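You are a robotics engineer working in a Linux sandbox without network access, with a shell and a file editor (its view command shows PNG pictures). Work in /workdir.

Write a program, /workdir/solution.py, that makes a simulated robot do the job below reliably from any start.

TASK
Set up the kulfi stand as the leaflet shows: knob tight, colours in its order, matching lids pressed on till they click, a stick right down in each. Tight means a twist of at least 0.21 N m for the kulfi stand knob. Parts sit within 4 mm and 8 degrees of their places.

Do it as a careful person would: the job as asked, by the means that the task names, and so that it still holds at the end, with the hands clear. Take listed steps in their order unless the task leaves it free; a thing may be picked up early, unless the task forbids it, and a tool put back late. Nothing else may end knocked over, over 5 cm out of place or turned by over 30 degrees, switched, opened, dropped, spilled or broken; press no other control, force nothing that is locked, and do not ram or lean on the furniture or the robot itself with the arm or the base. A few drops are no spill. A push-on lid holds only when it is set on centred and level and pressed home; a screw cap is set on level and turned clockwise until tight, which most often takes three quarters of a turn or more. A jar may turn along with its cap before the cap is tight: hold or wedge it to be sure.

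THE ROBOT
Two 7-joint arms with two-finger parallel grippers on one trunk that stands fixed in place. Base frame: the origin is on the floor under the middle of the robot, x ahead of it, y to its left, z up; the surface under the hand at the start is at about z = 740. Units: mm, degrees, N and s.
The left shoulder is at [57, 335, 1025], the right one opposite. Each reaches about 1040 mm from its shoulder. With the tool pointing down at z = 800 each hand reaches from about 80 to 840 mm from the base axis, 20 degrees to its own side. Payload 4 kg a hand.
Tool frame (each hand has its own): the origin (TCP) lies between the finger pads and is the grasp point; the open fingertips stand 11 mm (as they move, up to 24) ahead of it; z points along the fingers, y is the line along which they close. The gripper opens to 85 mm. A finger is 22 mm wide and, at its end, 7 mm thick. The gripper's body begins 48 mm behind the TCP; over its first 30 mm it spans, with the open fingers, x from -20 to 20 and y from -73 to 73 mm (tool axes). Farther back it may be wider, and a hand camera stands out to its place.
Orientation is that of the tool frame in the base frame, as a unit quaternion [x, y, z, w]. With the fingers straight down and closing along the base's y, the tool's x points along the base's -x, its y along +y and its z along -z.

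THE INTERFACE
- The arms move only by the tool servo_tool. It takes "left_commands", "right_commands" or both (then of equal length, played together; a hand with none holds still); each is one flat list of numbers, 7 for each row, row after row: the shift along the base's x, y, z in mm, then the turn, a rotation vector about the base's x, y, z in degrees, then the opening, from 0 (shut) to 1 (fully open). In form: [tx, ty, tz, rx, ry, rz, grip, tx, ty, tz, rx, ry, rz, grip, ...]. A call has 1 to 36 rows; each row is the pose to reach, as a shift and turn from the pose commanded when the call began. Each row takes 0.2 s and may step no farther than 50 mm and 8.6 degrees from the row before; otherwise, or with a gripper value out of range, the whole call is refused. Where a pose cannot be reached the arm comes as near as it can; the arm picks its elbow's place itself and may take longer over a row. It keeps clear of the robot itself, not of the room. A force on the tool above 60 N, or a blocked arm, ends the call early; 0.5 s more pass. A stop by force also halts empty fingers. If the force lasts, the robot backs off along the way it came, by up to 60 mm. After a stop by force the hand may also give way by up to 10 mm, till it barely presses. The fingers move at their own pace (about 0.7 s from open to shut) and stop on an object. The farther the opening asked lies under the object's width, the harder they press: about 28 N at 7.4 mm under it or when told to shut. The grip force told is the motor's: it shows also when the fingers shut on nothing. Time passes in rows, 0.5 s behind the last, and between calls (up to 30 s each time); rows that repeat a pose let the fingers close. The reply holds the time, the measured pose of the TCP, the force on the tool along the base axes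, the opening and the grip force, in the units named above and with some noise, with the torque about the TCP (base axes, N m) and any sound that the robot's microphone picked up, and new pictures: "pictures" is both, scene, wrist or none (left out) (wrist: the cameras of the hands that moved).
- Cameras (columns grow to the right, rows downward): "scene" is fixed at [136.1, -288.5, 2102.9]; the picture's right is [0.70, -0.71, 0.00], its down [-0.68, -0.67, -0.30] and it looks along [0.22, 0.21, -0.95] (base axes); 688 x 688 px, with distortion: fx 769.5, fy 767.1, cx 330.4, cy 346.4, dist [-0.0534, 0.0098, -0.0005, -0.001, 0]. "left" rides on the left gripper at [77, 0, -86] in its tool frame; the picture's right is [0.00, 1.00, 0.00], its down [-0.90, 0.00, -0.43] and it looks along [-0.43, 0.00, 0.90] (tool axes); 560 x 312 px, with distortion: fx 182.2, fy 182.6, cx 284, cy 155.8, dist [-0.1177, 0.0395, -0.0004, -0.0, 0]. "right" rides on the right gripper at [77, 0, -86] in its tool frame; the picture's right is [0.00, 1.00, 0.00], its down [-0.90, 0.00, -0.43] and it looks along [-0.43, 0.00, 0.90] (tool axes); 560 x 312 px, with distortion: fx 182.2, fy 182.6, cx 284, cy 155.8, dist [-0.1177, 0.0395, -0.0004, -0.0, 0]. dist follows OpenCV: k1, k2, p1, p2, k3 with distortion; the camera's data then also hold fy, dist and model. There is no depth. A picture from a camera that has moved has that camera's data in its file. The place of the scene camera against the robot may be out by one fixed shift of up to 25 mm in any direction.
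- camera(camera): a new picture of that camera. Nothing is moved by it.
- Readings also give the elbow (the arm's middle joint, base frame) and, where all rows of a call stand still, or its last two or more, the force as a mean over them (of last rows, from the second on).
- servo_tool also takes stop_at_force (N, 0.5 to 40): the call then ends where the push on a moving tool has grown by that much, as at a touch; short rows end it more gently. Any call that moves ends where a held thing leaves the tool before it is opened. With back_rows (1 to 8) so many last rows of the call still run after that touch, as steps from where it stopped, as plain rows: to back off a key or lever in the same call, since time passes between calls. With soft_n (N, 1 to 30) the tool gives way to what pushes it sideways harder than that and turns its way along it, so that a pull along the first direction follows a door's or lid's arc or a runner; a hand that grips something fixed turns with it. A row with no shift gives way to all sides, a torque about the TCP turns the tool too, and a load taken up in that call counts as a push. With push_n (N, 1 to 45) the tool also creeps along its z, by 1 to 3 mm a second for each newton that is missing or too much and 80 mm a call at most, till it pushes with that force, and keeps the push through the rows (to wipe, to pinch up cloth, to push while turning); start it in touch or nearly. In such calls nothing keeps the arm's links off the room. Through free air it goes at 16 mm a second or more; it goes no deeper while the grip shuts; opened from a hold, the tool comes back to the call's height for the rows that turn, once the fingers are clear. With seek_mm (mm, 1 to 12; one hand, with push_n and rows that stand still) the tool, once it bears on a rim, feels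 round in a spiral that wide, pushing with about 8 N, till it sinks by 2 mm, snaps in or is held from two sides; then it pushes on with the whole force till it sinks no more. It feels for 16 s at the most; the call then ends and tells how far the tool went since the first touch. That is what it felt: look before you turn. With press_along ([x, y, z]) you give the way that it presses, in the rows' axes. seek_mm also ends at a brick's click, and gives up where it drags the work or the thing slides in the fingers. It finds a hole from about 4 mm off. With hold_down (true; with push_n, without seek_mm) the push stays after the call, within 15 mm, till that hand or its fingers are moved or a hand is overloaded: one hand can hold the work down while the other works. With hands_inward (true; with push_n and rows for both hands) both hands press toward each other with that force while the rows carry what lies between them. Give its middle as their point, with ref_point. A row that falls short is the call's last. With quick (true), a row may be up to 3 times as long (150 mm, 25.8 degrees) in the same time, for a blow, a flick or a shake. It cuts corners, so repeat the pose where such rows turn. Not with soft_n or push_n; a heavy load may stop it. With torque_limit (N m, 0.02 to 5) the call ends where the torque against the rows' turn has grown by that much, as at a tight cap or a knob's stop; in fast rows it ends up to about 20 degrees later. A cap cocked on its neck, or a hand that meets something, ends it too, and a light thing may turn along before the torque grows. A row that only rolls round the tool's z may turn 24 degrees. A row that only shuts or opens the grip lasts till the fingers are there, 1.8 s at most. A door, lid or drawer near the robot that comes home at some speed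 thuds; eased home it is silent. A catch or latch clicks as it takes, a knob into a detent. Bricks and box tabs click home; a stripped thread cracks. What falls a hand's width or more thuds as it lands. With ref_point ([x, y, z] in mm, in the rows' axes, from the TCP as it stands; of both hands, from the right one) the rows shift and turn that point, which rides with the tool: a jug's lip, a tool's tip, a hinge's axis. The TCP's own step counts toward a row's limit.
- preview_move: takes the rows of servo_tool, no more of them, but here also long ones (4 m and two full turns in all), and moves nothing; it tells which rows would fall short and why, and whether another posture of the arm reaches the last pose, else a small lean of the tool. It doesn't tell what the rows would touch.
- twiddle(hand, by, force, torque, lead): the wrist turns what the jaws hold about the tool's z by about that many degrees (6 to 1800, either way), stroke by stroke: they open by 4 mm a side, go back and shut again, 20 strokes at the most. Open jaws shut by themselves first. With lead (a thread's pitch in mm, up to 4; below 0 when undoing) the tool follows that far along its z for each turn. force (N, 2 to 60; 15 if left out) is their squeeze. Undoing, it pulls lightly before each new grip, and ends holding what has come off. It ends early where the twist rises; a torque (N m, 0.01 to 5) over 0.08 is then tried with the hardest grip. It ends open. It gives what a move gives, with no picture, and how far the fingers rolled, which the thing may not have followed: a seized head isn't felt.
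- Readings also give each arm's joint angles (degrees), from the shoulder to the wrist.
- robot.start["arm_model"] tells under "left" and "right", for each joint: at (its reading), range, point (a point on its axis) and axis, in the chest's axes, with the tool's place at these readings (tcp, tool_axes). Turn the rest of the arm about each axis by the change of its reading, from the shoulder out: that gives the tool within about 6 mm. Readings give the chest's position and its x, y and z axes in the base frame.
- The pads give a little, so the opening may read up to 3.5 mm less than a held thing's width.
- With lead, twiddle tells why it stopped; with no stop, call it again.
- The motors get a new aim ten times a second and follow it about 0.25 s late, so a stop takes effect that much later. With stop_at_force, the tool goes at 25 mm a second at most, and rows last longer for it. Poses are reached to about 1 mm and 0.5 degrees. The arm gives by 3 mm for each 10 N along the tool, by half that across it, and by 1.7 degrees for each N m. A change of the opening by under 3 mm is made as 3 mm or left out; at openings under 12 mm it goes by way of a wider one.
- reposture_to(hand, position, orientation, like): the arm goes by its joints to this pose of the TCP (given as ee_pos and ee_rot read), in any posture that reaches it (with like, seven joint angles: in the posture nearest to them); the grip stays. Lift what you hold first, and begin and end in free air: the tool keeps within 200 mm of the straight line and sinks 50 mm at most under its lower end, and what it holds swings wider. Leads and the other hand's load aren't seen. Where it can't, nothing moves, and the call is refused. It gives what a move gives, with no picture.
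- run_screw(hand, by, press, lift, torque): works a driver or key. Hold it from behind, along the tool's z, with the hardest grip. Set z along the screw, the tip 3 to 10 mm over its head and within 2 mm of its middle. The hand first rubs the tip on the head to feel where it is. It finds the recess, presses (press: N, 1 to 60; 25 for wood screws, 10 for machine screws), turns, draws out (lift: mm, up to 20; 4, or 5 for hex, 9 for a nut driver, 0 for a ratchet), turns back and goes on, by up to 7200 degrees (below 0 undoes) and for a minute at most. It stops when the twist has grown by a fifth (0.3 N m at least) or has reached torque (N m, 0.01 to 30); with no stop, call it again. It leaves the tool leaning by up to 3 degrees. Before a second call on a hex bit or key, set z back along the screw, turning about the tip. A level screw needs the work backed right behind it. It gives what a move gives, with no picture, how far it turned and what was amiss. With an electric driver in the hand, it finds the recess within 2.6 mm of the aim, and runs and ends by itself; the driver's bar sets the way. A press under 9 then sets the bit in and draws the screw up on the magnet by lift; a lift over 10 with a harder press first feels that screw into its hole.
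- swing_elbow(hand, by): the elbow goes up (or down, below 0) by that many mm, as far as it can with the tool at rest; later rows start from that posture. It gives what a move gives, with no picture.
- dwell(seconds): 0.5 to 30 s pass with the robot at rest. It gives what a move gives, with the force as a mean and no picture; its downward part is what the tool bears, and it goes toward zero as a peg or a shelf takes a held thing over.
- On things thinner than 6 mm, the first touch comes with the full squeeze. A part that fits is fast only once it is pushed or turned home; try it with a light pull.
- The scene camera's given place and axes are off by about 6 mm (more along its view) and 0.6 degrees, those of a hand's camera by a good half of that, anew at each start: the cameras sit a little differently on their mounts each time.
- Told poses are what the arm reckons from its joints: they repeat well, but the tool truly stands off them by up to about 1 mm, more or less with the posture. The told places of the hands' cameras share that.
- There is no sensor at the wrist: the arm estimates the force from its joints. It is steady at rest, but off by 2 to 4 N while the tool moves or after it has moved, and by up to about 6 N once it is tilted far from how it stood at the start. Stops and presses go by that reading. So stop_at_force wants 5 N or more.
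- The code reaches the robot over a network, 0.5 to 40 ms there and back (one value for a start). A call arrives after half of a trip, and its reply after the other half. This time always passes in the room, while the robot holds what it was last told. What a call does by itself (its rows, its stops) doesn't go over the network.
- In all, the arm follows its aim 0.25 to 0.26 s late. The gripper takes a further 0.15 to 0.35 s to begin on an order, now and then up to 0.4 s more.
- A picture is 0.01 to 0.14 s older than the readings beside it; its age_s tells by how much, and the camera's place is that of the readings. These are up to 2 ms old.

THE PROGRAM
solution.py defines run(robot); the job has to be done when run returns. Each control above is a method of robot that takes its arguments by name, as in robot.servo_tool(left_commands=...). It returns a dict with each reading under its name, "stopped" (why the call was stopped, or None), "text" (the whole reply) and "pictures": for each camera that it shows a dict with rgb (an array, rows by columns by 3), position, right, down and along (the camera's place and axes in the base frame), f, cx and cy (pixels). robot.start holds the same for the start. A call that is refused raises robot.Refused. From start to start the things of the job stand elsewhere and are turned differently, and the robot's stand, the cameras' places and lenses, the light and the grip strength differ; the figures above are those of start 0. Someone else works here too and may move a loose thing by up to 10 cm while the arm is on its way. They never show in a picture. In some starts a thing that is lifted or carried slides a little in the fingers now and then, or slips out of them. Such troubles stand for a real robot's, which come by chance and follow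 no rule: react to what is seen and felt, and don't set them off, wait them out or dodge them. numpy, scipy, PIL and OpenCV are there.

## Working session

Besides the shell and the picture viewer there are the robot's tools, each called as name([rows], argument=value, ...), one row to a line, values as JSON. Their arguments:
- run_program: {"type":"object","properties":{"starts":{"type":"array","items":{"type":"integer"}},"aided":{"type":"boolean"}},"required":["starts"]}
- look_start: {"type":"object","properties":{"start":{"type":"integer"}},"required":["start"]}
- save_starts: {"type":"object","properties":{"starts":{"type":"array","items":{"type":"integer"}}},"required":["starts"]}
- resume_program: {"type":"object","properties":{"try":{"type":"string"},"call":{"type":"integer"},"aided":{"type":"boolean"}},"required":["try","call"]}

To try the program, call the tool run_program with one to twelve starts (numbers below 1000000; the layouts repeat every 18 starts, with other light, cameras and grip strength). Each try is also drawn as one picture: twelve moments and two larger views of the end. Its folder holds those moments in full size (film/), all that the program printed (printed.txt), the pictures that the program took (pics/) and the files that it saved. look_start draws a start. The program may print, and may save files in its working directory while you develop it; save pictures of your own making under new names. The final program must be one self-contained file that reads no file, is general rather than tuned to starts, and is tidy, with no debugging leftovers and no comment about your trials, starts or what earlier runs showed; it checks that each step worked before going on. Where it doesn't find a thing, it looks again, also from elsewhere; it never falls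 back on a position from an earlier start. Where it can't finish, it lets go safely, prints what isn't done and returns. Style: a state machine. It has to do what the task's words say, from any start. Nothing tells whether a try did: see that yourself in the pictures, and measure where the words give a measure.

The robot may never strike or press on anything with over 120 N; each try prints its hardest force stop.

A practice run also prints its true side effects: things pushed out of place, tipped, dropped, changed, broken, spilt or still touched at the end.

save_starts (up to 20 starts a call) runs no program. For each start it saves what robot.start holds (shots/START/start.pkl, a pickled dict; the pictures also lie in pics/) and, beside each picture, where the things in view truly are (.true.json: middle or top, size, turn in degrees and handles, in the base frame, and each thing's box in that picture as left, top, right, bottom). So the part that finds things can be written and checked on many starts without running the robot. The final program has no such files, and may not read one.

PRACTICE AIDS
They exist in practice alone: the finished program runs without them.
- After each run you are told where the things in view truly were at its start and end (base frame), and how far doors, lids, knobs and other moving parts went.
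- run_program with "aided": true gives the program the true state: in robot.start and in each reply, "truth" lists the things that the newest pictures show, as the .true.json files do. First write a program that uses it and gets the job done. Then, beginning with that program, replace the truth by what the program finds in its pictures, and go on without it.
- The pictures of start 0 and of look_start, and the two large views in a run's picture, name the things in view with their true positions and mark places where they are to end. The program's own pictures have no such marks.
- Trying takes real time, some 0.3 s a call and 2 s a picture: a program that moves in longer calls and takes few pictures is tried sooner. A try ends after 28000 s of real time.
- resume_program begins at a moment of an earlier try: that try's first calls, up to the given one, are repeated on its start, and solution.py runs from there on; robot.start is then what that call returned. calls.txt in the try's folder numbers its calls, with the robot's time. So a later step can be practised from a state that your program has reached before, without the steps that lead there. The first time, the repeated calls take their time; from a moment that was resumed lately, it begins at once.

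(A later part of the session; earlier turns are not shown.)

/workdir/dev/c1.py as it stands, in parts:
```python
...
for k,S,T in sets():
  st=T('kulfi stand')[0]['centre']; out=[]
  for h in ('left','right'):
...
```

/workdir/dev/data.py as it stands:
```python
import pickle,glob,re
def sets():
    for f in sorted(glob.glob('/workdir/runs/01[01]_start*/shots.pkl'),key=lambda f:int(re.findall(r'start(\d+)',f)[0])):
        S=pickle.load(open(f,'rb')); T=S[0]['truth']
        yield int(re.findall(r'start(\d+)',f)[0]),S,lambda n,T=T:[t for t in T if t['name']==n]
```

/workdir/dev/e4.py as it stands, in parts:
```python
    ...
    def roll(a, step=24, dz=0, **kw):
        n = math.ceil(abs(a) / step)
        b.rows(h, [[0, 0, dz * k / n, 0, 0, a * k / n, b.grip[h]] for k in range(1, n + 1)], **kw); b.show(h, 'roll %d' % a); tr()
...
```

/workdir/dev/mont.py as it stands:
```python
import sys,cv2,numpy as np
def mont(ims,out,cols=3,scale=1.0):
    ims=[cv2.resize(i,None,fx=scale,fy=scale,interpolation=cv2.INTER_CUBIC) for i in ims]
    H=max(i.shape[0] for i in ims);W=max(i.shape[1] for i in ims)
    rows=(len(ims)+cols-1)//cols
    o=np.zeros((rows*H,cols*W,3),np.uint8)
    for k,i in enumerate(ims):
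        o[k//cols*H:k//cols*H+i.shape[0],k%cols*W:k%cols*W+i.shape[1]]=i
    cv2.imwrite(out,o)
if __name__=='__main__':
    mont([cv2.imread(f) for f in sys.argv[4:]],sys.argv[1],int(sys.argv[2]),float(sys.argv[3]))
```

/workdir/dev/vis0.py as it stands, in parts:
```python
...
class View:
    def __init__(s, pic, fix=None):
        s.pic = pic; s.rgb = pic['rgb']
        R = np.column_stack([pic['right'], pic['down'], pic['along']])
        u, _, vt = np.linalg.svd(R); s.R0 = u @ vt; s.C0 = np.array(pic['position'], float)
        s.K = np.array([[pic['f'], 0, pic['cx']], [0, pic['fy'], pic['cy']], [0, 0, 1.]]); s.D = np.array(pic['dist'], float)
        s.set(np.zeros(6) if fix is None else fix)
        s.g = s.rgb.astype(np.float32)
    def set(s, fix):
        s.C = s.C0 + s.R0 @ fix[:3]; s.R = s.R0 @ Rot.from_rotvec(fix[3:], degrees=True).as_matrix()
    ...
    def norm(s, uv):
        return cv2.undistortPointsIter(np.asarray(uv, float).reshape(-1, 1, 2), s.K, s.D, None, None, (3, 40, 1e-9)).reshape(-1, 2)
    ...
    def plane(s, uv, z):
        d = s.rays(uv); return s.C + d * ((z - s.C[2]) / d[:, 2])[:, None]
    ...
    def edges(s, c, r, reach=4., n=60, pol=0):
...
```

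```bash
cd /workdir/dev; cat > c2.py <<'E'
from vis0 import *
from data import sets
np.set_printoptions(precision=2,suppress=True,linewidth=200)
for k,S,T in sets():
  if k not in (0,4,7,14): continue
  st=T('kulfi stand')[0]['centre']
  for h in ('left','right'):
    SS=[s for s in S if s['tag']=='cal' and s['cam']==h]
    V=[View(s['pic']) for s in SS]
    x=np.array([0]*6+[st[0],st[1],748,88.])
    for it in range(4):
        data=[]
        for v in V:
            v.set(x[:6]); e=v.edges(x[6:9],x[9],reach=[8,4,3,3][it],n=120,pol=-1); data.append((v,np.c_[v.norm(e),np.ones(len(e))]))
        def res(x,data=data):
            o=[]
            for v,n in data:
                v.set(x[:6]); d=n@v.R.T; t=(x[8]-v.C[2])/d[:,2]; p=v.C+d*t[:,None]
                o.append((np.linalg.norm(p-x[6:9],axis=1)-x[9])*182/t)
            return np.concatenate(o)
        r=least_squares(lambda x:np.r_[res(x),(x[8]-748)*5],x,loss='soft_l1',f_scale=.3); x=r.x
    print(k,h[0],x[:6],x[6:8]-st[:2],x[8:],'%.2f'%np.median(abs(r.fun)))
    for d,s in zip(data,SS):
        r=least_squares(lambda y:res(np.r_[x[:6],y[:2],x[8],y[2]],[d]),x[[6,7,9]],loss='soft_l1',f_scale=.3)
        R=Rot.from_quat(s['read'][h+'_ee_rot']); c=R.inv().apply(np.array(s['pic']['position'])-s['read'][h+'_ee_pos'])
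        print('    ',r.x-x[[6,7,9]],'%.2f'%np.median(abs(r.fun)),c,s['pic'].get('age_s'),(R.inv()*Rot.from_matrix(d[0].R0)).as_euler('zyx',degrees=True))
E
python3 c2.py
```

```text
0 l [ 2.23 -4.14  0.82 -0.88  0.23 -1.  ] [1.68 0.89] [748.03  87.69] 0.19
     [0.16 0.04 0.05] 0.09 [ 77.3   -1.18 -85.71] 0.109 [ 89.91 -25.46  -0.  ]
     [-0.07 -0.41 -0.03] 0.11 [ 78.11   0.47 -85.72] 0.118 [ 89.94 -25.42  -0.07]
     [0.27 0.24 0.05] 0.10 [ 77.37  -1.36 -85.66] 0.117 [ 89.98 -25.53   0.03]
     [-0.44  0.13 -0.11] 0.10 [ 75.46  -0.23 -85.92] 0.117 [ 89.94 -25.55   0.  ]
0 r [-0.75 -0.42 -4.71 -0.12  1.3  -1.79] [0.28 0.86] [747.99  86.79] 0.11
     [-0.11  0.01  0.04] 0.08 [ 77.19  -1.02 -85.97] 0.096 [ 90.02 -25.36   0.04]
     [ 0.16  0.05 -0.01] 0.10 [ 77.56   0.58 -86.05] 0.095 [ 89.94 -25.49  -0.06]
     [-0.12  0.08  0.05] 0.10 [ 77.48  -0.57 -86.41] 0.112 [ 89.95 -25.37  -0.02]
     [ 0.03 -0.18 -0.08] 0.09 [ 76.1   -0.55 -86.11] 0.106 [ 90.01 -25.48  -0.05]
4 l [ 0.23 -0.55  3.52 -0.49 -0.49  1.04] [0.01 0.9 ] [747.97  86.24] 0.17
     [-0.26  0.12  0.48] 0.08 [ 76.91  -1.06 -85.92] 0.124 [ 90.   -25.52  -0.06]
     [-0.09 -0.04  0.01] 0.08 [ 77.75   0.1  -85.85] 0.099 [ 90.1  -25.51   0.05]
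     [ 0.26 -0.17  0.12] 0.06 [ 76.7   -0.84 -86.28] 0.115 [ 90.05 -25.56   0.03]
     [-0.07  0.08 -0.33] 0.09 [ 75.56  -0.09 -86.1 ] 0.098 [ 90.1  -25.42  -0.12]
4 r [-3.35 -0.03  2.05 -0.41  1.11 -0.28] [-0.61  1.63] [748.02  87.67] 0.11
     [0.02 0.04 0.15] 0.07 [ 76.89  -0.78 -85.64] 0.116 [ 90.05 -25.6    0.18]
     [ 0.01 -0.1  -0.03] 0.09 [ 77.27   0.23 -86.18] 0.104 [ 90.09 -25.4    0.08]
     [ 0.1   0.09 -0.09] 0.08 [ 77.07  -0.37 -86.25] 0.094 [ 90.12 -25.57   0.22]
     [-0.12  0.02  0.06] 0.10 [ 76.14  -0.21 -85.88] 0.11 [ 90.   -25.54  -0.03]
7 l [-2.45  1.48  1.1  -0.36  0.14  0.56] [-0.64 -0.88] [748.01  87.34] 0.08
     [ 0.04 -0.01 -0.  ] 0.07 [ 77.06   0.38 -85.82] 0.019 [ 89.95 -25.51  -0.01]
     [-0.02 -0.02  0.03] 0.06 [ 76.01   0.33 -85.82] 0.029 [ 90.1  -25.55  -0.01]
     [ 0.01  0.01 -0.05] 0.06 [ 77.11   1.07 -85.76] 0.042 [ 90.13 -25.52   0.06]
     [-0.01  0.03  0.03] 0.08 [ 77.8   -0.56 -86.13] 0.019 [ 89.96 -25.54  -0.05]
7 r [ 4.72  2.81 -4.59  0.63  0.07 -0.53] [-0.22 -0.26] [748.    88.32] 0.07
     [ 0.02 -0.05 -0.09] 0.06 [ 76.89   1.04 -86.18] 0.031 [ 90.13 -25.42   0.1 ]
     [-0.03  0.05  0.03] 0.08 [ 76.14   0.18 -86.  ] 0.044 [ 90.13 -25.46   0.07]
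     [-0.04 -0.06  0.  ] 0.07 [ 76.92   0.79 -85.89] 0.054 [ 90.1  -25.45   0.07]
     [0.06 0.03 0.01] 0.08 [ 77.44  -0.2  -86.02] 0.051 [ 90.01 -25.52   0.03]
14 l [ 6.21 -2.04  5.28 -0.27 -0.11 -0.49] [-1.01 -0.08] [747.99  87.04] 0.09
     [-0.07 -0.01  0.17] 0.08 [ 76.6    1.01 -86.02] 0.043 [ 89.86 -25.46  -0.07]
     [-0.05 -0.    0.  ] 0.09 [ 75.97  -0.22 -85.68] 0.036 [ 90.07 -25.55   0.13]
     [ 0.09 -0.07  0.02] 0.10 [ 77.1    1.23 -85.82] 0.021 [ 89.9  -25.56  -0.06]
     [ 0.    0.04 -0.1 ] 0.08 [ 78.21   0.09 -85.73] 0.048 [ 89.92 -25.49  -0.1 ]
14 r [-2.98  0.91  3.31  0.2   0.45  0.48] [-1.06 -0.26] [747.98  87.3 ] 0.09
     [-0.1  -0.03  0.02] 0.07 [ 76.58   1.13 -86.26] 0.028 [ 90.09 -25.61   0.1 ]
     [0.04 0.04 0.04] 0.11 [ 76.17  -0.56 -86.19] 0.045 [ 90.04 -25.48  -0.01]
     [-0.02  0.01  0.07] 0.09 [ 76.46   0.74 -86.38] 0.039 [ 89.94 -25.49   0.02]
     [ 0.06 -0.08 -0.13] 0.11 [ 77.66   0.01 -85.83] 0.042 [ 89.88 -25.44  -0.05]
```

```bash
cd /workdir; python3 - <<'E'
import pickle,cv2,sys,glob
sys.path.insert(0,'dev')
from mont import mont
k=[]
for r in (5,7,10,12):
    S=pickle.load(open(f'runs/011_start{r}/shots.pkl','rb'))
    v=[s['pic']['rgb'][:,:,::-1] for s in S if s['tag']=='survey']
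    k+=[v[0],v[1],v[3],v[2]]
mont(k,'v/a.png',4,.85)
E
```

```text
(no output)
```

View /workdir/v/a.png

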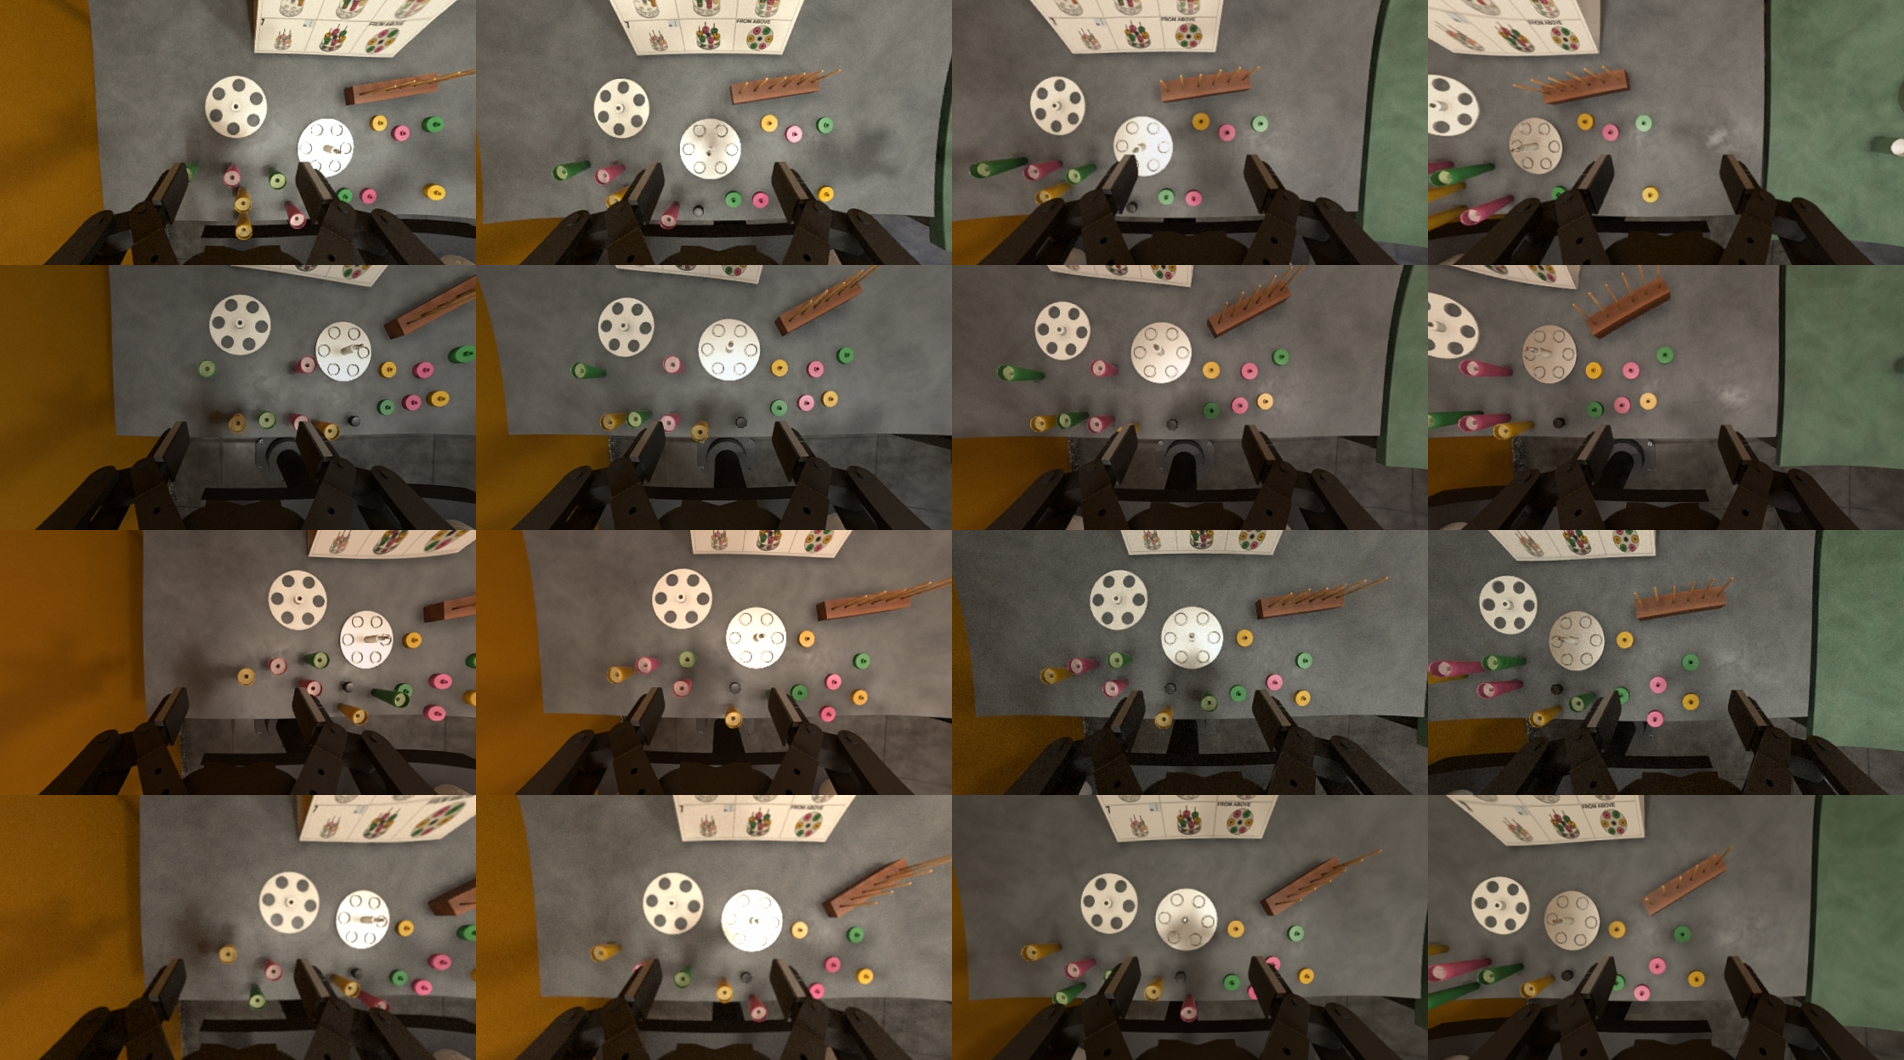

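```bash
cd /workdir/dev; cat > p1.py <<'E'
"""Sets up the kulfi stand as its leaflet shows.

A state machine runs through the leaflet's steps: plate, knob, moulds, lids, sticks. Each part is
found afresh just before it is taken, is measured in the fingers, and is checked once it is set.
Lengths are in mm, angles in degrees, forces in N, torques in N m.
"""
import itertools
import math
from dataclasses import dataclass

import cv2
import numpy as np
from scipy.spatial.transform import Rotation

# ---------------------------------------------------------------------------------------------
# The parts


@dataclass(frozen=True)
class Kind:
    name: str
    profile: tuple      # circles (height over the foot, radius) that span the shape
    width: float = 0    # between the pads
    pinch: float = 0    # height over the foot at which the pads take it
    bite: float = 0     # how far the fingertips reach past that height

    @property
    def height(self):
        return self.profile[-1][0]

    @property
    def radius(self):
        return max(radius for _, radius in self.profile)


STAND = Kind('stand', ((0, 87.6), (8, 87.6)))
PLATE = Kind('plate', ((0, 87.9), (4, 87.9)), width=28.3, pinch=12, bite=4.5)
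KNOB = Kind('knob', ((8, 15.7), (26, 15.7)), width=31.4, pinch=18, bite=8)
MOULD = Kind('mould', ((0, 13), (85, 21)), width=42, pinch=85, bite=20)
LID = Kind('lid', ((0, 24.4), (11, 24.2)), width=48.8, pinch=7, bite=4.5)
STICK = Kind('stick', ((0, 2.7), (130, 2.7)), width=5.6, pinch=118, bite=12)

TABLE = 740.0
UP = np.array([0.0, 0.0, 1.0])
UPRIGHT = Rotation.identity()
HOLE_CIRCLE, HOLE_RADIUS = 62.0, 18.3
RACK_LENGTH, RACK_WIDTH, RACK_TOP, RACK_PITCH = 240.0, 44.0, TABLE + 40, 40.0

# Hue range, and the weights of red, green and blue that bring out an edge against grey or white.
TINTS = {'pink': ((-45, 6), (1, -1, 0)),
         'green': ((62, 170), (-1, 1, 0)),
         'yellow': ((29, 58), (0.5, 0.5, -1)),
         'wood': ((6, 29), (1, -0.3, -0.7))}
COLOURS = ('pink', 'green', 'yellow')


def bearing(angle):
    """Level unit vectors at these angles."""
    angle = np.radians(angle)
    return np.stack([np.cos(angle), np.sin(angle), np.zeros_like(angle)], axis=-1)


def wrap(angle, period=360.0):
    return (angle + period / 2) % period - period / 2


def yawed(angle):
    return Rotation.from_euler('z', angle, degrees=True)


def hull_points(profile, count=60):
    ring = bearing(np.arange(count) * 360 / count)
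    return np.vstack([height * UP + radius * ring for height, radius in profile])


def tip_reach(opening):
    """How far the fingertips stand ahead of the TCP."""
    return math.sqrt(57.15 ** 2 - (opening / 2 - 4.925) ** 2) - 32.045


def finger_thickness(behind_tip):
    return np.interp(behind_tip, (0, 30, 55), (7.5, 9, 31))


# ---------------------------------------------------------------------------------------------
# Seeing


class Camera:
    """A camera's mount on its carrier (a tool, or the base), and the correction found for it."""

    def __init__(self, picture, origin=np.zeros(3), turn=UPRIGHT):
        axes = np.column_stack([picture['right'], picture['down'], picture['along']])
        self.place = turn.inv().apply(np.array(picture['position']) - origin)
        self.axes = turn.inv() * Rotation.from_matrix(axes)
        self.correct(np.zeros(6))

    def correct(self, correction):
        self.correction = correction
        self.true_place = self.place + correction[:3]
        self.true_axes = (Rotation.from_rotvec(correction[3:], degrees=True) * self.axes).as_matrix()


class View:
    """One picture, with the geometry to project the room into it."""

    def __init__(self, picture, camera, origin=np.zeros(3), turn=UPRIGHT, opening=None):
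        self.camera, self.origin, self.turn, self.opening = camera, origin, turn.as_matrix(), opening
        self.focal = np.array([picture['f'], picture.get('fy', picture['f'])])
        self.centre = np.array([picture['cx'], picture['cy']])
        self.distortion = picture.get('dist', (0, 0, 0, 0, 0))
        self.rgb = self.balance(np.asarray(picture['rgb'], np.float32))
        self.size = np.array(self.rgb.shape[1::-1])
        self.cache = {}

    @staticmethod
    def balance(rgb):
        """Scales the channels so that the commonest dull colour, the table's, is a middle grey."""
        pixels = cv2.blur(rgb, (5, 5))[::4, ::4].reshape(-1, 3)
        top, low = pixels.max(1), pixels.min(1)
        dull = pixels[(top > 50) & (top < 190) & (top - low < 0.3 * top)]
        if len(dull) < 200:
            return rgb
        level = np.median(dull.mean(1))
        cast = np.median(dull / dull.mean(1, keepdims=True), axis=0)
        return (rgb / cast * (110 / level)).astype(np.float32)

    @property
    def eye(self):
        return self.origin + self.turn @ self.camera.true_place

    def project(self, points):
        local = (points - self.eye) @ (self.turn @ self.camera.true_axes)
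        depth = np.maximum(local[..., 2], 1.0)
        x, y = np.clip(local[..., 0] / depth, -3, 3), np.clip(local[..., 1] / depth, -3, 3)
        k1, k2, p1, p2, k3 = self.distortion
        r2 = x * x + y * y
        radial = 1 + r2 * (k1 + r2 * (k2 + r2 * k3))
        bent = np.stack([x * radial + 2 * p1 * x * y + p2 * (r2 + 2 * x * x),
                         y * radial + p1 * (r2 + 2 * y * y) + 2 * p2 * x * y], axis=-1)
        return bent * self.focal + self.centre

    def onto_level(self, pixels, height):
        """Where the rays of these pixels meet a level plane."""
        matrix = np.array([[self.focal[0], 0, self.centre[0]], [0, self.focal[1], self.centre[1]], [0, 0, 1]])
        flat = cv2.undistortPointsIter(np.asarray(pixels, float).reshape(-1, 1, 2), matrix,
                                       np.array(self.distortion, float), None, None, (3, 30, 1e-8))[:, 0]
        rays = np.c_[flat, np.ones(len(flat))] @ (self.turn @ self.camera.true_axes).T
        return self.eye + rays * ((height - self.eye[2]) / np.minimum(rays[:, 2], -1e-3))[:, None]

    def sees(self, points):
        """Whether the points lie in the picture and not behind the camera's own gripper."""
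        pixels = self.project(points)
        seen = ((pixels > 2) & (pixels < self.size - 3)).all(-1)
        if self.opening is None:
            return seen
        eye = self.camera.true_place
        rays = (points - self.origin) @ self.turn - eye
        for face in (12, -12):
            share = (face - eye[0]) / np.minimum(rays[..., 0], -1e-3)
            across = np.abs(eye[1] + share * rays[..., 1]) - self.opening / 2
            behind = tip_reach(self.opening) - eye[2] - share * rays[..., 2]
            finger = (behind > -2) & (across > -2) & (across < finger_thickness(behind) + 4)
            seen &= ~((share < 1) & (finger | (behind > 55)))
        return seen

    def likeness(self, look):
        """An image that is about 1 higher on things of this look than around them."""
        if ('likeness', look) not in self.cache:
            if look in TINTS:
                hue, saturation, value = cv2.split(cv2.cvtColor(cv2.GaussianBlur(self.rgb, (0, 0), 0.7),
                                                                cv2.COLOR_RGB2HSV))
                first, last = TINTS[look][0]
                inside = (last - first) / 2 - np.abs(wrap(hue - (first + last) / 2))
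                dull = 0.2 if look == 'yellow' else 0.1
                image = (np.clip(inside / 6 + 0.5, 0, 1) * np.clip((saturation - dull) / 0.2, 0, 1)
                         * np.clip((value - 15) / 15, 0, 1))
            else:
                image = np.log(self.rgb.mean(2) + 10) / (0.3 if look == 'light' else -0.3)
            self.cache['likeness', look] = image.astype(np.float32)
        return self.cache['likeness', look]

    def edge_image(self, look):
        weights = TINTS[look][1] if look in TINTS else np.full(3, 1 / 3 if look == 'light' else -1 / 3)
        return self.rgb @ np.array(weights, np.float32)


def sample(image, pixels, method=cv2.INTER_LINEAR):
    flat = pixels.reshape(-1, 2).astype(np.float32)
    padded = np.vstack([flat, np.zeros((-len(flat) % 1024 or 1024, 2), np.float32)]).reshape(-1, 1024, 2)
    values = cv2.remap(image, padded, None, method, borderMode=cv2.BORDER_REPLICATE)
    return values.ravel()[:len(flat)].reshape(pixels.shape[:-1])


def outline_match(view, profile, look, feet):
    """For each place, the share of an upright thing's outline that the picture bears out."""
    heights, radii = np.array(profile, float).T
    ring = bearing(np.arange(24) * 15.0)
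    drop = np.maximum(view.eye[2] - feet[:, None, None, 2] - heights, 1.0)
    outermost = ((((feet - view.eye) @ ring.T)[..., None] + radii) / drop).argmax(-1)
    centres = feet[:, None] + heights[outermost][..., None] * UP
    pixel = np.linalg.norm(feet - view.eye, axis=1)[:, None, None] / view.focal[0]
    band, radius = np.maximum(1.3 * pixel, 2.0), radii[outermost][..., None]
    image = view.likeness(look)
    inner = np.maximum(*(sample(image, view.project(centres + (radius - share * band) * ring)) for share in (0.4, 1)))
    outer = sample(image, view.project(centres + (radius + 1.3 * band) * ring))
    return (np.clip(inner - outer, -1, 1) * view.sees(centres + radius * ring)).mean(1)


def grid(centre, half_x, half_y, step):
    xs, ys = np.meshgrid(np.arange(-half_x, half_x + 1e-6, step), np.arange(-half_y, half_y + 1e-6, step))
    return centre + np.stack([xs.ravel(), ys.ravel(), np.zeros(xs.size)], axis=1)


def search(views, profile, look, feet, count=1):
    """The places that the best views agree on, as (match, foot), the best first."""
    agreeing = (len(views) + 2) // 3

    def match(places):
        return np.sort([outline_match(view, profile, look, places) for view in views], axis=0)[-agreeing:].mean(0)

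    height, radius = profile[-1]
    if look in TINTS:
        probes = feet[:, None] + height * UP + 0.7 * radius * bearing(np.arange(4) * 90.0)
        votes = sum(sample(view.likeness(look), view.project(probes)).mean(1) > 0.3 for view in views)
        feet = feet[votes >= agreeing]
    found = []
    matches = match(feet) if len(feet) else np.zeros(0)
    while len(feet) and len(found) < count + 2:
        nearby = grid(feet[matches.argmax()], 4, 4, 1)
        fine = match(nearby)
        found.append((fine.max(), nearby[fine.argmax()]))
        apart = np.linalg.norm(feet - found[-1][1], axis=1) > 1.6 * radius
        feet, matches = feet[apart], matches[apart]
    return sorted(found, key=lambda entry: -entry[0])[:count]


def find_edges(view, points, look, reach):
    """Along the outline of the points' hull: (outline points, edge pixels, outward normals, count in view)."""
    pixels = view.project(points)
    corners = cv2.convexHull(pixels.astype(np.float32), returnPoints=False)[:, 0]
    corners = np.r_[corners, corners[0]]
    sides = np.diff(pixels[corners], axis=0)
    lengths = np.linalg.norm(sides, axis=1) + 1e-9
    run = np.r_[0, np.cumsum(lengths)]
    stations = np.arange(0.5, run[-1], max(1.5, run[-1] / 150))
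    side = np.searchsorted(run, stations) - 1
    share = ((stations - run[side]) / lengths[side])[:, None]
    on = points[corners[side]] * (1 - share) + points[corners[side + 1]] * share
    at = view.project(on)
    normals = sides[side][:, ::-1] * (1, -1) / lengths[side][:, None]
    normals *= np.sign(((at - pixels.mean(0)) * normals).sum(1))[:, None]
    steps = np.arange(-reach - 1, reach + 1.01, 0.25)
    across = sample(view.edge_image(look), at[:, None] + steps[:, None] * normals[:, None], cv2.INTER_CUBIC)
    fall = across[:, :-8] - across[:, 8:]
    best = fall.argmax(1)
    seen = view.sees(on)
    good = seen & (best > 0) & (best < fall.shape[1] - 1) & (fall.max(1) > 10)
    rows, best = np.flatnonzero(good), best[good]
    before, peak, after = (fall[rows, best + k] for k in (-1, 0, 1))
    offsets = steps[4:][best] + 0.125 * (before - after) / (before - 2 * peak + after - 1e-6)
    return on[good], at[good] + offsets[:, None] * normals[good], normals[good], seen.sum()


def solve(misfit, values, spreads, tolerance):
    """Robust least squares on a misfit in pixels; each value is held to zero by its spread."""
    free = np.flatnonzero(spreads)
    stiffness = 1 / spreads[free] ** 2
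    for _ in range(6):
        residual = misfit(values)
        slopes = np.column_stack([(misfit(values + 0.01 * np.eye(len(values))[k]) - residual) / 0.01 for k in free])
        weighted = slopes.T / (1 + (residual / tolerance) ** 2)
        values = values.copy()
        values[free] -= np.linalg.solve(weighted @ slopes + np.diag(stiffness),
                                        weighted @ residual + stiffness * values[free])
    return values, misfit(values)


@dataclass
class Fit:
    place: np.ndarray
    turn: Rotation
    support: float      # share of the outline in view that lies on an edge
    growth: float       # pixels by which the outline looks wider than the model


def fit_outline(views, points, look, place, turn=UPRIGHT, shift=(20, 20, 0), tilt=(0, 0, 0), reach=4.0,
                frame=UPRIGHT, camera=None):
    """Lays a convex body on the edges in the views.

    shift and tilt tell how freely it moves along and about the frame's axes. A camera that is
    named has its mount corrected along with it.
    """
    spreads = np.r_[shift, tilt, 0.4, (4, 4, 4, 0.45, 0.45, 0.45) if camera else np.zeros(6)]
    values = np.r_[np.zeros(7), camera.correction if camera else np.zeros(6)]

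    def pose(trial):
        if camera:
            camera.correct(trial[7:])
        return place + frame.apply(trial[:3]), Rotation.from_rotvec(frame.apply(trial[3:6]), degrees=True) * turn

    def misfit(trial):
        at, turned = pose(trial)
        return np.concatenate([((view.project(at + body @ turned.as_matrix().T) - pixels) * normals).sum(1) + trial[6]
                               for view, body, pixels, normals in edges])

    for span in (reach, max(reach / 2, 2.0), 2.0):
        at, turned = pose(values)
        edges, in_view = [], 0
        for view in views:
            on, pixels, normals, count = find_edges(view, at + turned.apply(points), look, span)
            edges.append((view, (on - at) @ turned.as_matrix(), pixels, normals))
            in_view += count
        if sum(len(entry[1]) for entry in edges) < 12:
            return Fit(place, turn, 0.0, 0.0)
        values, residual = solve(misfit, values, spreads, span / 4)
    return Fit(*pose(values), np.sum(np.abs(residual) < 0.8) / in_view, values[6])


def pattern_yaw(views, centre, circles):
    """The turn, within a sixth of a circle, of six like rings (height, radius) round the centre."""
    yaws = np.arange(0, 60, 0.5)
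    ring = bearing(np.arange(24) * 15.0)
    middles = centre * (1, 1, 0) + HOLE_CIRCLE * bearing(yaws[:, None, None] + 60 * np.arange(6)[:, None])
    strength = np.zeros(len(yaws))
    for view, (height, radius) in itertools.product(views, circles):
        band = 0.8 * np.linalg.norm(centre - view.eye) / view.focal[0]
        inner, outer = (sample(view.likeness('light'), view.project(middles + height * UP + (radius + side) * ring))
                        for side in (-band, band))
        seen = view.sees(middles + height * UP + radius * ring)
        strength += (np.tanh(np.abs(inner - outer) * 1.5) * seen).sum((1, 2)) / np.maximum(seen.sum((1, 2)), 24)
    offsets = wrap(yaws - yaws[strength.argmax()], 60)
    weights = np.maximum(strength - (strength.max() + np.median(strength)) / 2, 0) * (np.abs(offsets) < 5) + 1e-9
    return yaws[strength.argmax()] + offsets @ weights / weights.sum()
E
cat > tv.py <<'E'
from p1 import *
from data import sets
import time
np.set_printoptions(precision=2,suppress=True,linewidth=200)
def mkviews(S):
    cams={}; out=[]
    for s in S:
        c=s['cam']
        if c=='scene': args=()
        else: args=(np.array(s['read'][c+'_ee_pos']),Rotation.from_quat(s['read'][c+'_ee_rot']))
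        if c not in cams: cams[c]=Camera(s['pic'],*args)
        v=View(s['pic'],cams[c],*args,opening=None if c=='scene' else s['read'][c+'_gripper_width']); v.tag=s['tag']; v.cam=c; v.raw=s['pic']['rgb']; out.append(v)
    return cams,out
def calib(cams,V,st):
    o={}
    for h in ('left','right'):
        f=fit_outline([v for v in V if v.cam==h and v.tag=='cal'],hull_points(STAND.profile),'light',np.array([st[0],st[1],TABLE]),shift=(20,20,1),reach=8,camera=cams[h]); o[h]=f
    return o
E
cat > c3.py <<'E'
from tv import *
for k,S,T in sets():
    cams,V=mkviews(S); st=T('kulfi stand')[0]; t=time.time()
    o=calib(cams,V,st['centre'])
    for h in o:
        f=o[h]; VV=[v for v in V if v.cam==h and v.tag=='cal']
        y=pattern_yaw(VV,f.place,((750,15.5),(750,18)))
        print(k,h[0],cams[h].correction,f.place-[*st['centre'][:2],740],'%.2f %.2f'%(f.support,f.growth),'yaw %.1f'%wrap(y-st['yaw'],60),np.array([wrap(pattern_yaw([v],f.place,((750,15.5),(750,18)))-y,60) for v in VV]),'%.1fs'%(time.time()-t))
E
python3 c3.py
```

```text
0 l [-0.28  1.48  0.98 -0.14 -0.47 -0.11] [ 0.33 -0.08  1.15] 1.00 0.09 yaw 0.5 [-0.7   0.01  0.1  -0.15] 0.2s
0 r [ 3.72  1.32 -4.58 -0.64 -0.19 -0.24] [ 0.02 -0.14 -0.85] 0.99 -0.15 yaw 0.1 [ 0.67 -0.01  0.6   0.94] 0.2s
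1 l [-2.   -0.19  0.95 -0.04  0.1  -0.01] [ 0.28  0.18 -0.42] 1.00 0.09 yaw 0.5 [ 0.   -0.8   0.09 -0.6 ] 0.2s
1 r [-1.8  -1.02  5.58 -0.47 -0.07 -0.18] [0.06 0.3  0.01] 1.00 0.24 yaw 0.1 [-0.12  0.01  0.06  1.32] 0.2s
2 l [ 1.18 -3.59 -2.65 -0.16 -0.15 -0.05] [ 0.07 -0.48 -0.15] 1.00 -0.05 yaw 0.9 [ 0.08 -0.07  0.02 -0.02] 0.2s
2 r [ 0.49  3.25 -4.71 -0.18 -0.32 -0.03] [ 0.55 -1.55 -0.22] 1.00 0.07 yaw 0.9 [ 0.09 -0.67 -0.23  0.21] 0.2s
3 l [ 2.65 -1.81 -1.04  0.   -0.06  0.09] [ 0.51 -0.19 -0.49] 1.00 0.08 yaw 0.1 [ 0.16 -1.37 -0.01  0.06] 0.2s
3 r [-1.2  -3.29  1.68  0.04  0.22 -0.06] [0.02 0.23 0.32] 1.00 -0.02 yaw 0.9 [ 0.01 -1.14 -0.82  0.  ] 0.2s
4 l [-2.47  2.5   0.26  0.31 -0.03  0.62] [-0.04 -0.06 -0.97] 0.99 -0.14 yaw 0.5 [ 0.16  0.18  0.   -0.67] 0.2s
4 r [-0.85 -0.16  0.65 -0.33 -0.26 -0.62] [-0.02  0.87  0.79] 1.00 0.26 yaw 0.6 [-0.15  0.69  0.02  0.54] 0.2s
5 l [ 0.43  0.6   2.99 -0.05 -0.05  0.17] [0.66 0.05 0.12] 1.00 -0.16 yaw 0.2 [-0.75  0.05 -0.48 -0.05] 0.2s
5 r [-3.27  2.45 -1.8  -0.25 -0.42 -0.23] [ 0.4  -0.37 -0.07] 1.00 0.11 yaw -0.5 [-0.35  0.01  0.64  0.93] 0.2s
7 l [-1.5  -0.56  0.03  0.13 -0.31  0.3 ] [-0.57  0.14  0.14] 1.00 -0.08 yaw -0.6 [ 0.86 -0.14  0.16 -0.21] 0.2s
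7 r [-0.27  2.4  -2.95 -0.24  0.51 -0.25] [-0.74 -0.03 -0.62] 1.00 0.14 yaw -0.4 [-0.17 -0.01  0.15  0.88] 0.2s
8 l [-0.3  -0.73 -2.24  0.37 -0.08  0.14] [-0.48 -0.3   0.73] 1.00 0.26 yaw -0.3 [ 1.32 -0.29  0.21  0.89] 0.2s
8 r [-1.94  2.63  2.92  0.34 -0.15 -0.21] [ 0.53  0.24 -0.03] 1.00 -0.17 yaw 0.3 [-0.96 -0.05 -0.45  0.11] 0.2s
9 l [-0.9  -0.63  1.17  0.23 -0.36  0.28] [-0.1  -0.55  0.28] 1.00 0.03 yaw -0.8 [ 0.14 -0.14  0.06  0.17] 0.2s
9 r [-2.69  1.64 -4.42 -0.33 -0.38 -0.55] [-0.28 -0.55 -0.12] 1.00 -0.08 yaw 0.4 [-0.6  -0.12 -0.13 -0.11] 0.2s
10 l [-0.6  -0.58 -4.24 -0.14  0.21 -0.01] [-0.23  0.09 -0.33] 1.00 0.13 yaw -0.8 [ 0.79 -0.07  0.03  0.7 ] 0.2s
10 r [-1.98 -5.5   1.45 -0.25  0.13  0.05] [-0.4   0.66 -0.58] 1.00 0.00 yaw 0.3 [-0.02 -0.27 -0.8   0.22] 0.2s
11 l [-0.97 -2.9  -0.32 -0.12  0.36 -0.24] [ 0.06  0.1  -0.17] 1.00 0.05 yaw -0.3 [-0.14  0.59  0.37  0.09] 0.2s
11 r [-2.29  0.39  3.03 -0.49 -0.01  0.05] [ 0.07 -0.14  0.05] 1.00 0.01 yaw -0.5 [-0.18 -0.15  0.12  0.04] 0.2s
12 l [ 0.4  -1.04  3.74 -0.83  0.11  0.34] [ 0.05  0.85 -0.2 ] 1.00 -0.06 yaw -1.0 [-0.68 -0.04  0.69  0.23] 0.2s
12 r [ 0.7   1.91  2.92  0.03  0.26 -0.34] [ 1.13 -0.23 -0.33] 1.00 -0.11 yaw 0.9 [ 0.34 -0.06 -0.79  0.02] 0.2s
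13 l [-1.93  0.37 -3.87 -0.02 -0.12 -0.08] [-0.93 -0.58 -0.03] 1.00 0.10 yaw -0.5 [-0.09 -0.02 -0.    0.12] 0.2s
13 r [ 0.19 -1.05 -3.52 -0.09 -0.16 -0.47] [-0.98 -1.32  0.35] 1.00 -0.16 yaw 0.2 [ 0.31 -0.62  0.04  0.06] 0.2s
14 l [-0.51  4.68  4.42  0.06  0.03 -0.11] [ 0.09  0.77 -0.22] 1.00 0.05 yaw 1.1 [-1.11  0.23 -0.08 -0.01] 0.2s
14 r [-0.71 -2.47  1.52 -0.09 -0.04 -0.05] [-1.22  0.68  0.43] 1.00 -0.04 yaw 1.0 [ 0.01 -0.56 -0.14  0.15] 0.2s
16 l [ 1.22  4.63 -6.26 -0.18  0.05 -0.16] [-0.01  0.52 -0.44] 1.00 -0.04 yaw 0.8 [ 0.26 -0.19 -0.16 -0.09] 0.2s
16 r [ 2.85 -2.79 -5.99 -0.19 -0.09 -0.47] [ 0.07  0.55 -0.11] 1.00 -0.11 yaw 0.2 [-0.09  0.07  0.69  0.88] 0.2s
17 l [ 5.02 -1.67 -6.8   0.05 -0.4  -0.2 ] [ 0.36 -2.27  0.05] 1.00 0.16 yaw -0.0 [ 0.03 -1.1  -0.03  0.03] 0.2s
17 r [ 2.52 -0.8  -4.78 -0.58 -0.14  0.41] [-0.48 -0.23  0.19] 1.00 0.12 yaw 0.1 [-1.04  0.   -0.07 -0.  ] 0.2s
```

```bash
cd /workdir/dev; cat >> p1.py <<'E'


def find_discs(views, feet):
    """The stand and the plate, told apart by the plate's holes: {kind: foot}."""
    ring = HOLE_CIRCLE * bearing(np.arange(72) * 5.0) + 5 * UP
    discs = {}
    for match, foot in search(views, STAND.profile, 'light', feet, count=2):
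        if match < 0.5:
            continue
        light = np.concatenate([sample(view.likeness('light'), view.project(foot + ring))[view.sees(foot + ring)]
                                - sample(view.likeness('light'), view.project(foot + ring * (1.37, 1.37, 1))).mean()
                                for view in views])
        discs.setdefault(PLATE if np.mean(light < -1) > 0.33 else STAND, foot)
    return discs


def align(view, seen_at, true_at):
    """Corrects a fixed camera so that what it saw at some places falls on their true places."""
    pixels = view.project(np.array(seen_at))

    def misfit(correction):
        view.camera.correct(correction)
        return (view.project(np.array(true_at)) - pixels).ravel() * 3

    solve(misfit, view.camera.correction, np.array([20, 20, 15, 0.5, 0.5, 0.5]), 100)


RACK_FACE = np.array([(x * RACK_LENGTH / 2, y * RACK_WIDTH / 2, 0) for x in (-1, 1) for y in (-1, 1)])


def find_rack(views, centre):
    """The top face of the stick rack, as a Fit; None if it is not seen."""
    step, half = 3, 690
    places = grid(centre * (1, 1, 0) + RACK_TOP * UP, half, half, step)
    seen = [view.sees(places) for view in views]
    wood = sum(sample(view.likeness('wood'), view.project(places)) * mask for view, mask in zip(views, seen))
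    wood = (wood / np.maximum(sum(seen), 1)).reshape(2 * half // step + 1, -1).astype(np.float32)
    patch = grid(np.zeros(3), 150, 150, step)
    best = (0.0, None, None)
    for yaw in range(0, 180, 4):
        beyond = (np.abs(yawed(-yaw).apply(patch)[:, :2]) - (RACK_LENGTH / 2, RACK_WIDTH / 2)).max(1)
        face, border = beyond < 0, (beyond > 0) & (beyond < 20)
        kernel = (face / face.sum() - border / border.sum()).reshape(101, 101).astype(np.float32)
        match = cv2.filter2D(wood, -1, kernel, borderType=cv2.BORDER_CONSTANT)
        best = max(best, (float(match.max()), int(match.argmax()), yaw), key=lambda entry: entry[0])
    if best[0] < 0.35:
        return None
    return fit_outline(views, RACK_FACE, 'wood', places[best[1]], yawed(best[2]), tilt=(0, 0, 5), reach=5)


def read_leaflet(view):
    """The colours of the leaflet's view from above, clockwise from the far left; None if not legible."""
    spots = []
    for colour in COLOURS:
        _, _, stats, middles = cv2.connectedComponentsWithStats((view.likeness(colour) > 0.6).astype(np.uint8))
        spots += [(colour, middle, area) for (_, _, width, height, area), middle in zip(stats[1:], middles[1:])
                  if 15 < area < 900 and area > 0.5 * width * height]
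    if len(spots) < 6:
        return None
    places = view.onto_level([middle for _, middle, _ in spots], TABLE)[:, :2]
    areas = np.array([area for _, _, area in spots])
    best = (0.12, None)
    for first, second in itertools.permutations(range(len(spots)), 2):
        side = places[second] - places[first]
        if not 12 < np.linalg.norm(side) < 48:
            continue
        for third in np.flatnonzero(np.linalg.norm(places - places[second], axis=1) < 48):
            next_side = places[third] - places[second]
            size = side[1] * next_side[0] - side[0] * next_side[1]
            if size < 0.5 * np.linalg.norm(side) * np.linalg.norm(next_side) + 1:
                continue
            corners = places[first] + np.cumsum([0 * side, side, next_side, next_side - side, -side, -next_side], axis=0)
            distances = np.linalg.norm(corners[:, None] - places, axis=2)
            ring = distances.argmin(1)
            error = distances.min(1).mean() / math.sqrt(size)
            if error < best[0] and areas[ring].max() < 2.5 * areas[ring].min():
                best = (error, ring)
    if best[1] is None:
        return None
    ring = best[1]
    offsets = places[ring] - places[ring].mean(0)
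    start = max(range(6), key=lambda k: np.sum(np.roll(offsets, -k, axis=0) * bearing(30 - 60.0 * np.arange(6))[:, :2]))
    order = [spots[k][0] for k in np.roll(ring, -start)]
    return order if all(order.count(colour) == 2 for colour in COLOURS) else None
E
cat > c4.py <<'E'
from tv import *
import sys
for k,S,T in sets():
    cams,V=mkviews(S); st=T('kulfi stand')[0]; t=time.time()
    sc=V[0]
    d=find_discs([sc],grid(np.array([550,100,TABLE]),300,450,5))
    e=lambda p,n:min((np.array(p[:2])-t['centre'][:2] for t in T(n)),key=np.linalg.norm)
    o=calib(cams,V,st['centre'])
    SV=[v for v in V if v.tag=='survey']
    d2=find_discs(SV,grid(np.array([550,100,TABLE]),300,450,5))
    a=[fit_outline([sc],hull_points(K.profile),'light',d[K]).place for K in (STAND,PLATE)]
    b=[fit_outline(SV,hull_points(K.profile),'light',d2[K]).place for K in (STAND,PLATE)]
    align(sc,a,b)
    print(k,'scene',e(d[STAND],'kulfi stand'),e(d[PLATE],'holed kulfi plate'),'hand',e(b[0],'kulfi stand'),e(b[1],'holed kulfi plate'),sc.camera.correction,'%.1fs'%(time.time()-t))
    W=SV+[sc]; G=grid(b[0]*(1,0,1),300,620,4)
    for K,n in((MOULD,'filled kulfi mould'),(LID,'kulfi mould lid')):
        s=''
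        for c in COLOURS:
            r=search(W,K.profile,c,G,3)
            s+=' %s '%c[0]+' '.join('%.2f'%m+('(%.0f)'%np.linalg.norm(e(p,n)) if K is MOULD else '') for m,p in r)
        print('   ',K.name,s)
    G=G[(np.linalg.norm(G-b[0],axis=1)>100)&(np.linalg.norm(G-b[1],axis=1)>100)]
    r=search(W,KNOB.profile,'dark',G,4); print('    knob',' '.join('%.2f(%.0f)'%(m,np.linalg.norm(e(p,'kulfi stand knob'))) for m,p in r),'%.1fs'%(time.time()-t))
    f=find_rack(W,b[0]); ss=T('kulfi stick'); print('    rack',f.place[:2]-np.mean([s['centre'][:2] for s in ss],0),'%.1f'%wrap(f.turn.as_rotvec(degrees=True)[2]-ss[0]['yaw'],180),'%.2f %.2f'%(f.support,f.growth),'%.1fs'%(time.time()-t),
      'leaflet',[(v.tag[:2],''.join(c[0] for c in r)) for v in V for r in [read_leaflet(v)] if r],'%.1fs'%(time.time()-t))
E
python3 c4.py
```

```text
0 scene [ 9. -8.] [ 8. -8.] hand [-0.78 -3.64] [-1.2  -0.41] [-12.06  -3.86  13.47   0.15   0.07   0.03] 0.8s
    mould  p 0.99(4) 0.96(327) 0.89(5) g 0.85(3) 0.83(5) 0.72(415) y 1.00(6) 0.99(5) 0.80(241)
    lid  p 1.00 1.00 0.71 g 1.00 0.98 0.73 y 1.00 0.82 0.75
    knob 1.00(7) 0.95(437) 0.95(294) 0.78(246) 2.6s
    rack [-15.3    2.71] 0.3 0.37 -0.18 3.0s leaflet [('pa', 'pgypgy'), ('ca', 'pgypgy'), ('ca', 'pgypgy'), ('ca', 'pgypgy')] 3.1s
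1 scene [ 0. -2.] [-4. -3.] hand [ 1.05 -2.61] [1.36 0.32] [-3.78  1.23 13.46  0.13 -0.1  -0.27] 0.7s
    mould  p 0.95(0) 0.86(4) 0.67(338) g 0.85(0) 0.71(3) 0.67(427) y 1.00(431) 0.92(0) 0.89(1)
    lid  p 1.00 1.00 0.88 g 0.99 0.98 0.73 y 1.00 1.00 0.82
    knob 1.00(3) 0.86(261) 0.78(244) 0.78(227) 2.5s
    rack [-17.89  -5.96] -0.0 0.42 -0.11 2.9s leaflet [('pa', 'pgypgy'), ('ca', 'pgypgy')] 3.0sTraceback (most recent call last):
  File "/workdir/dev/c4.py", line 12, in <module>
    b=[fit_outline(SV,hull_points(K.profile),'light',d2[K]).place for K in (STAND,PLATE)]
                                                     ~~^^^
KeyError: Kind(name='plate', profile=((0, 87.9), (4, 87.9)), width=28.3, pinch=12, bite=4.5)
```

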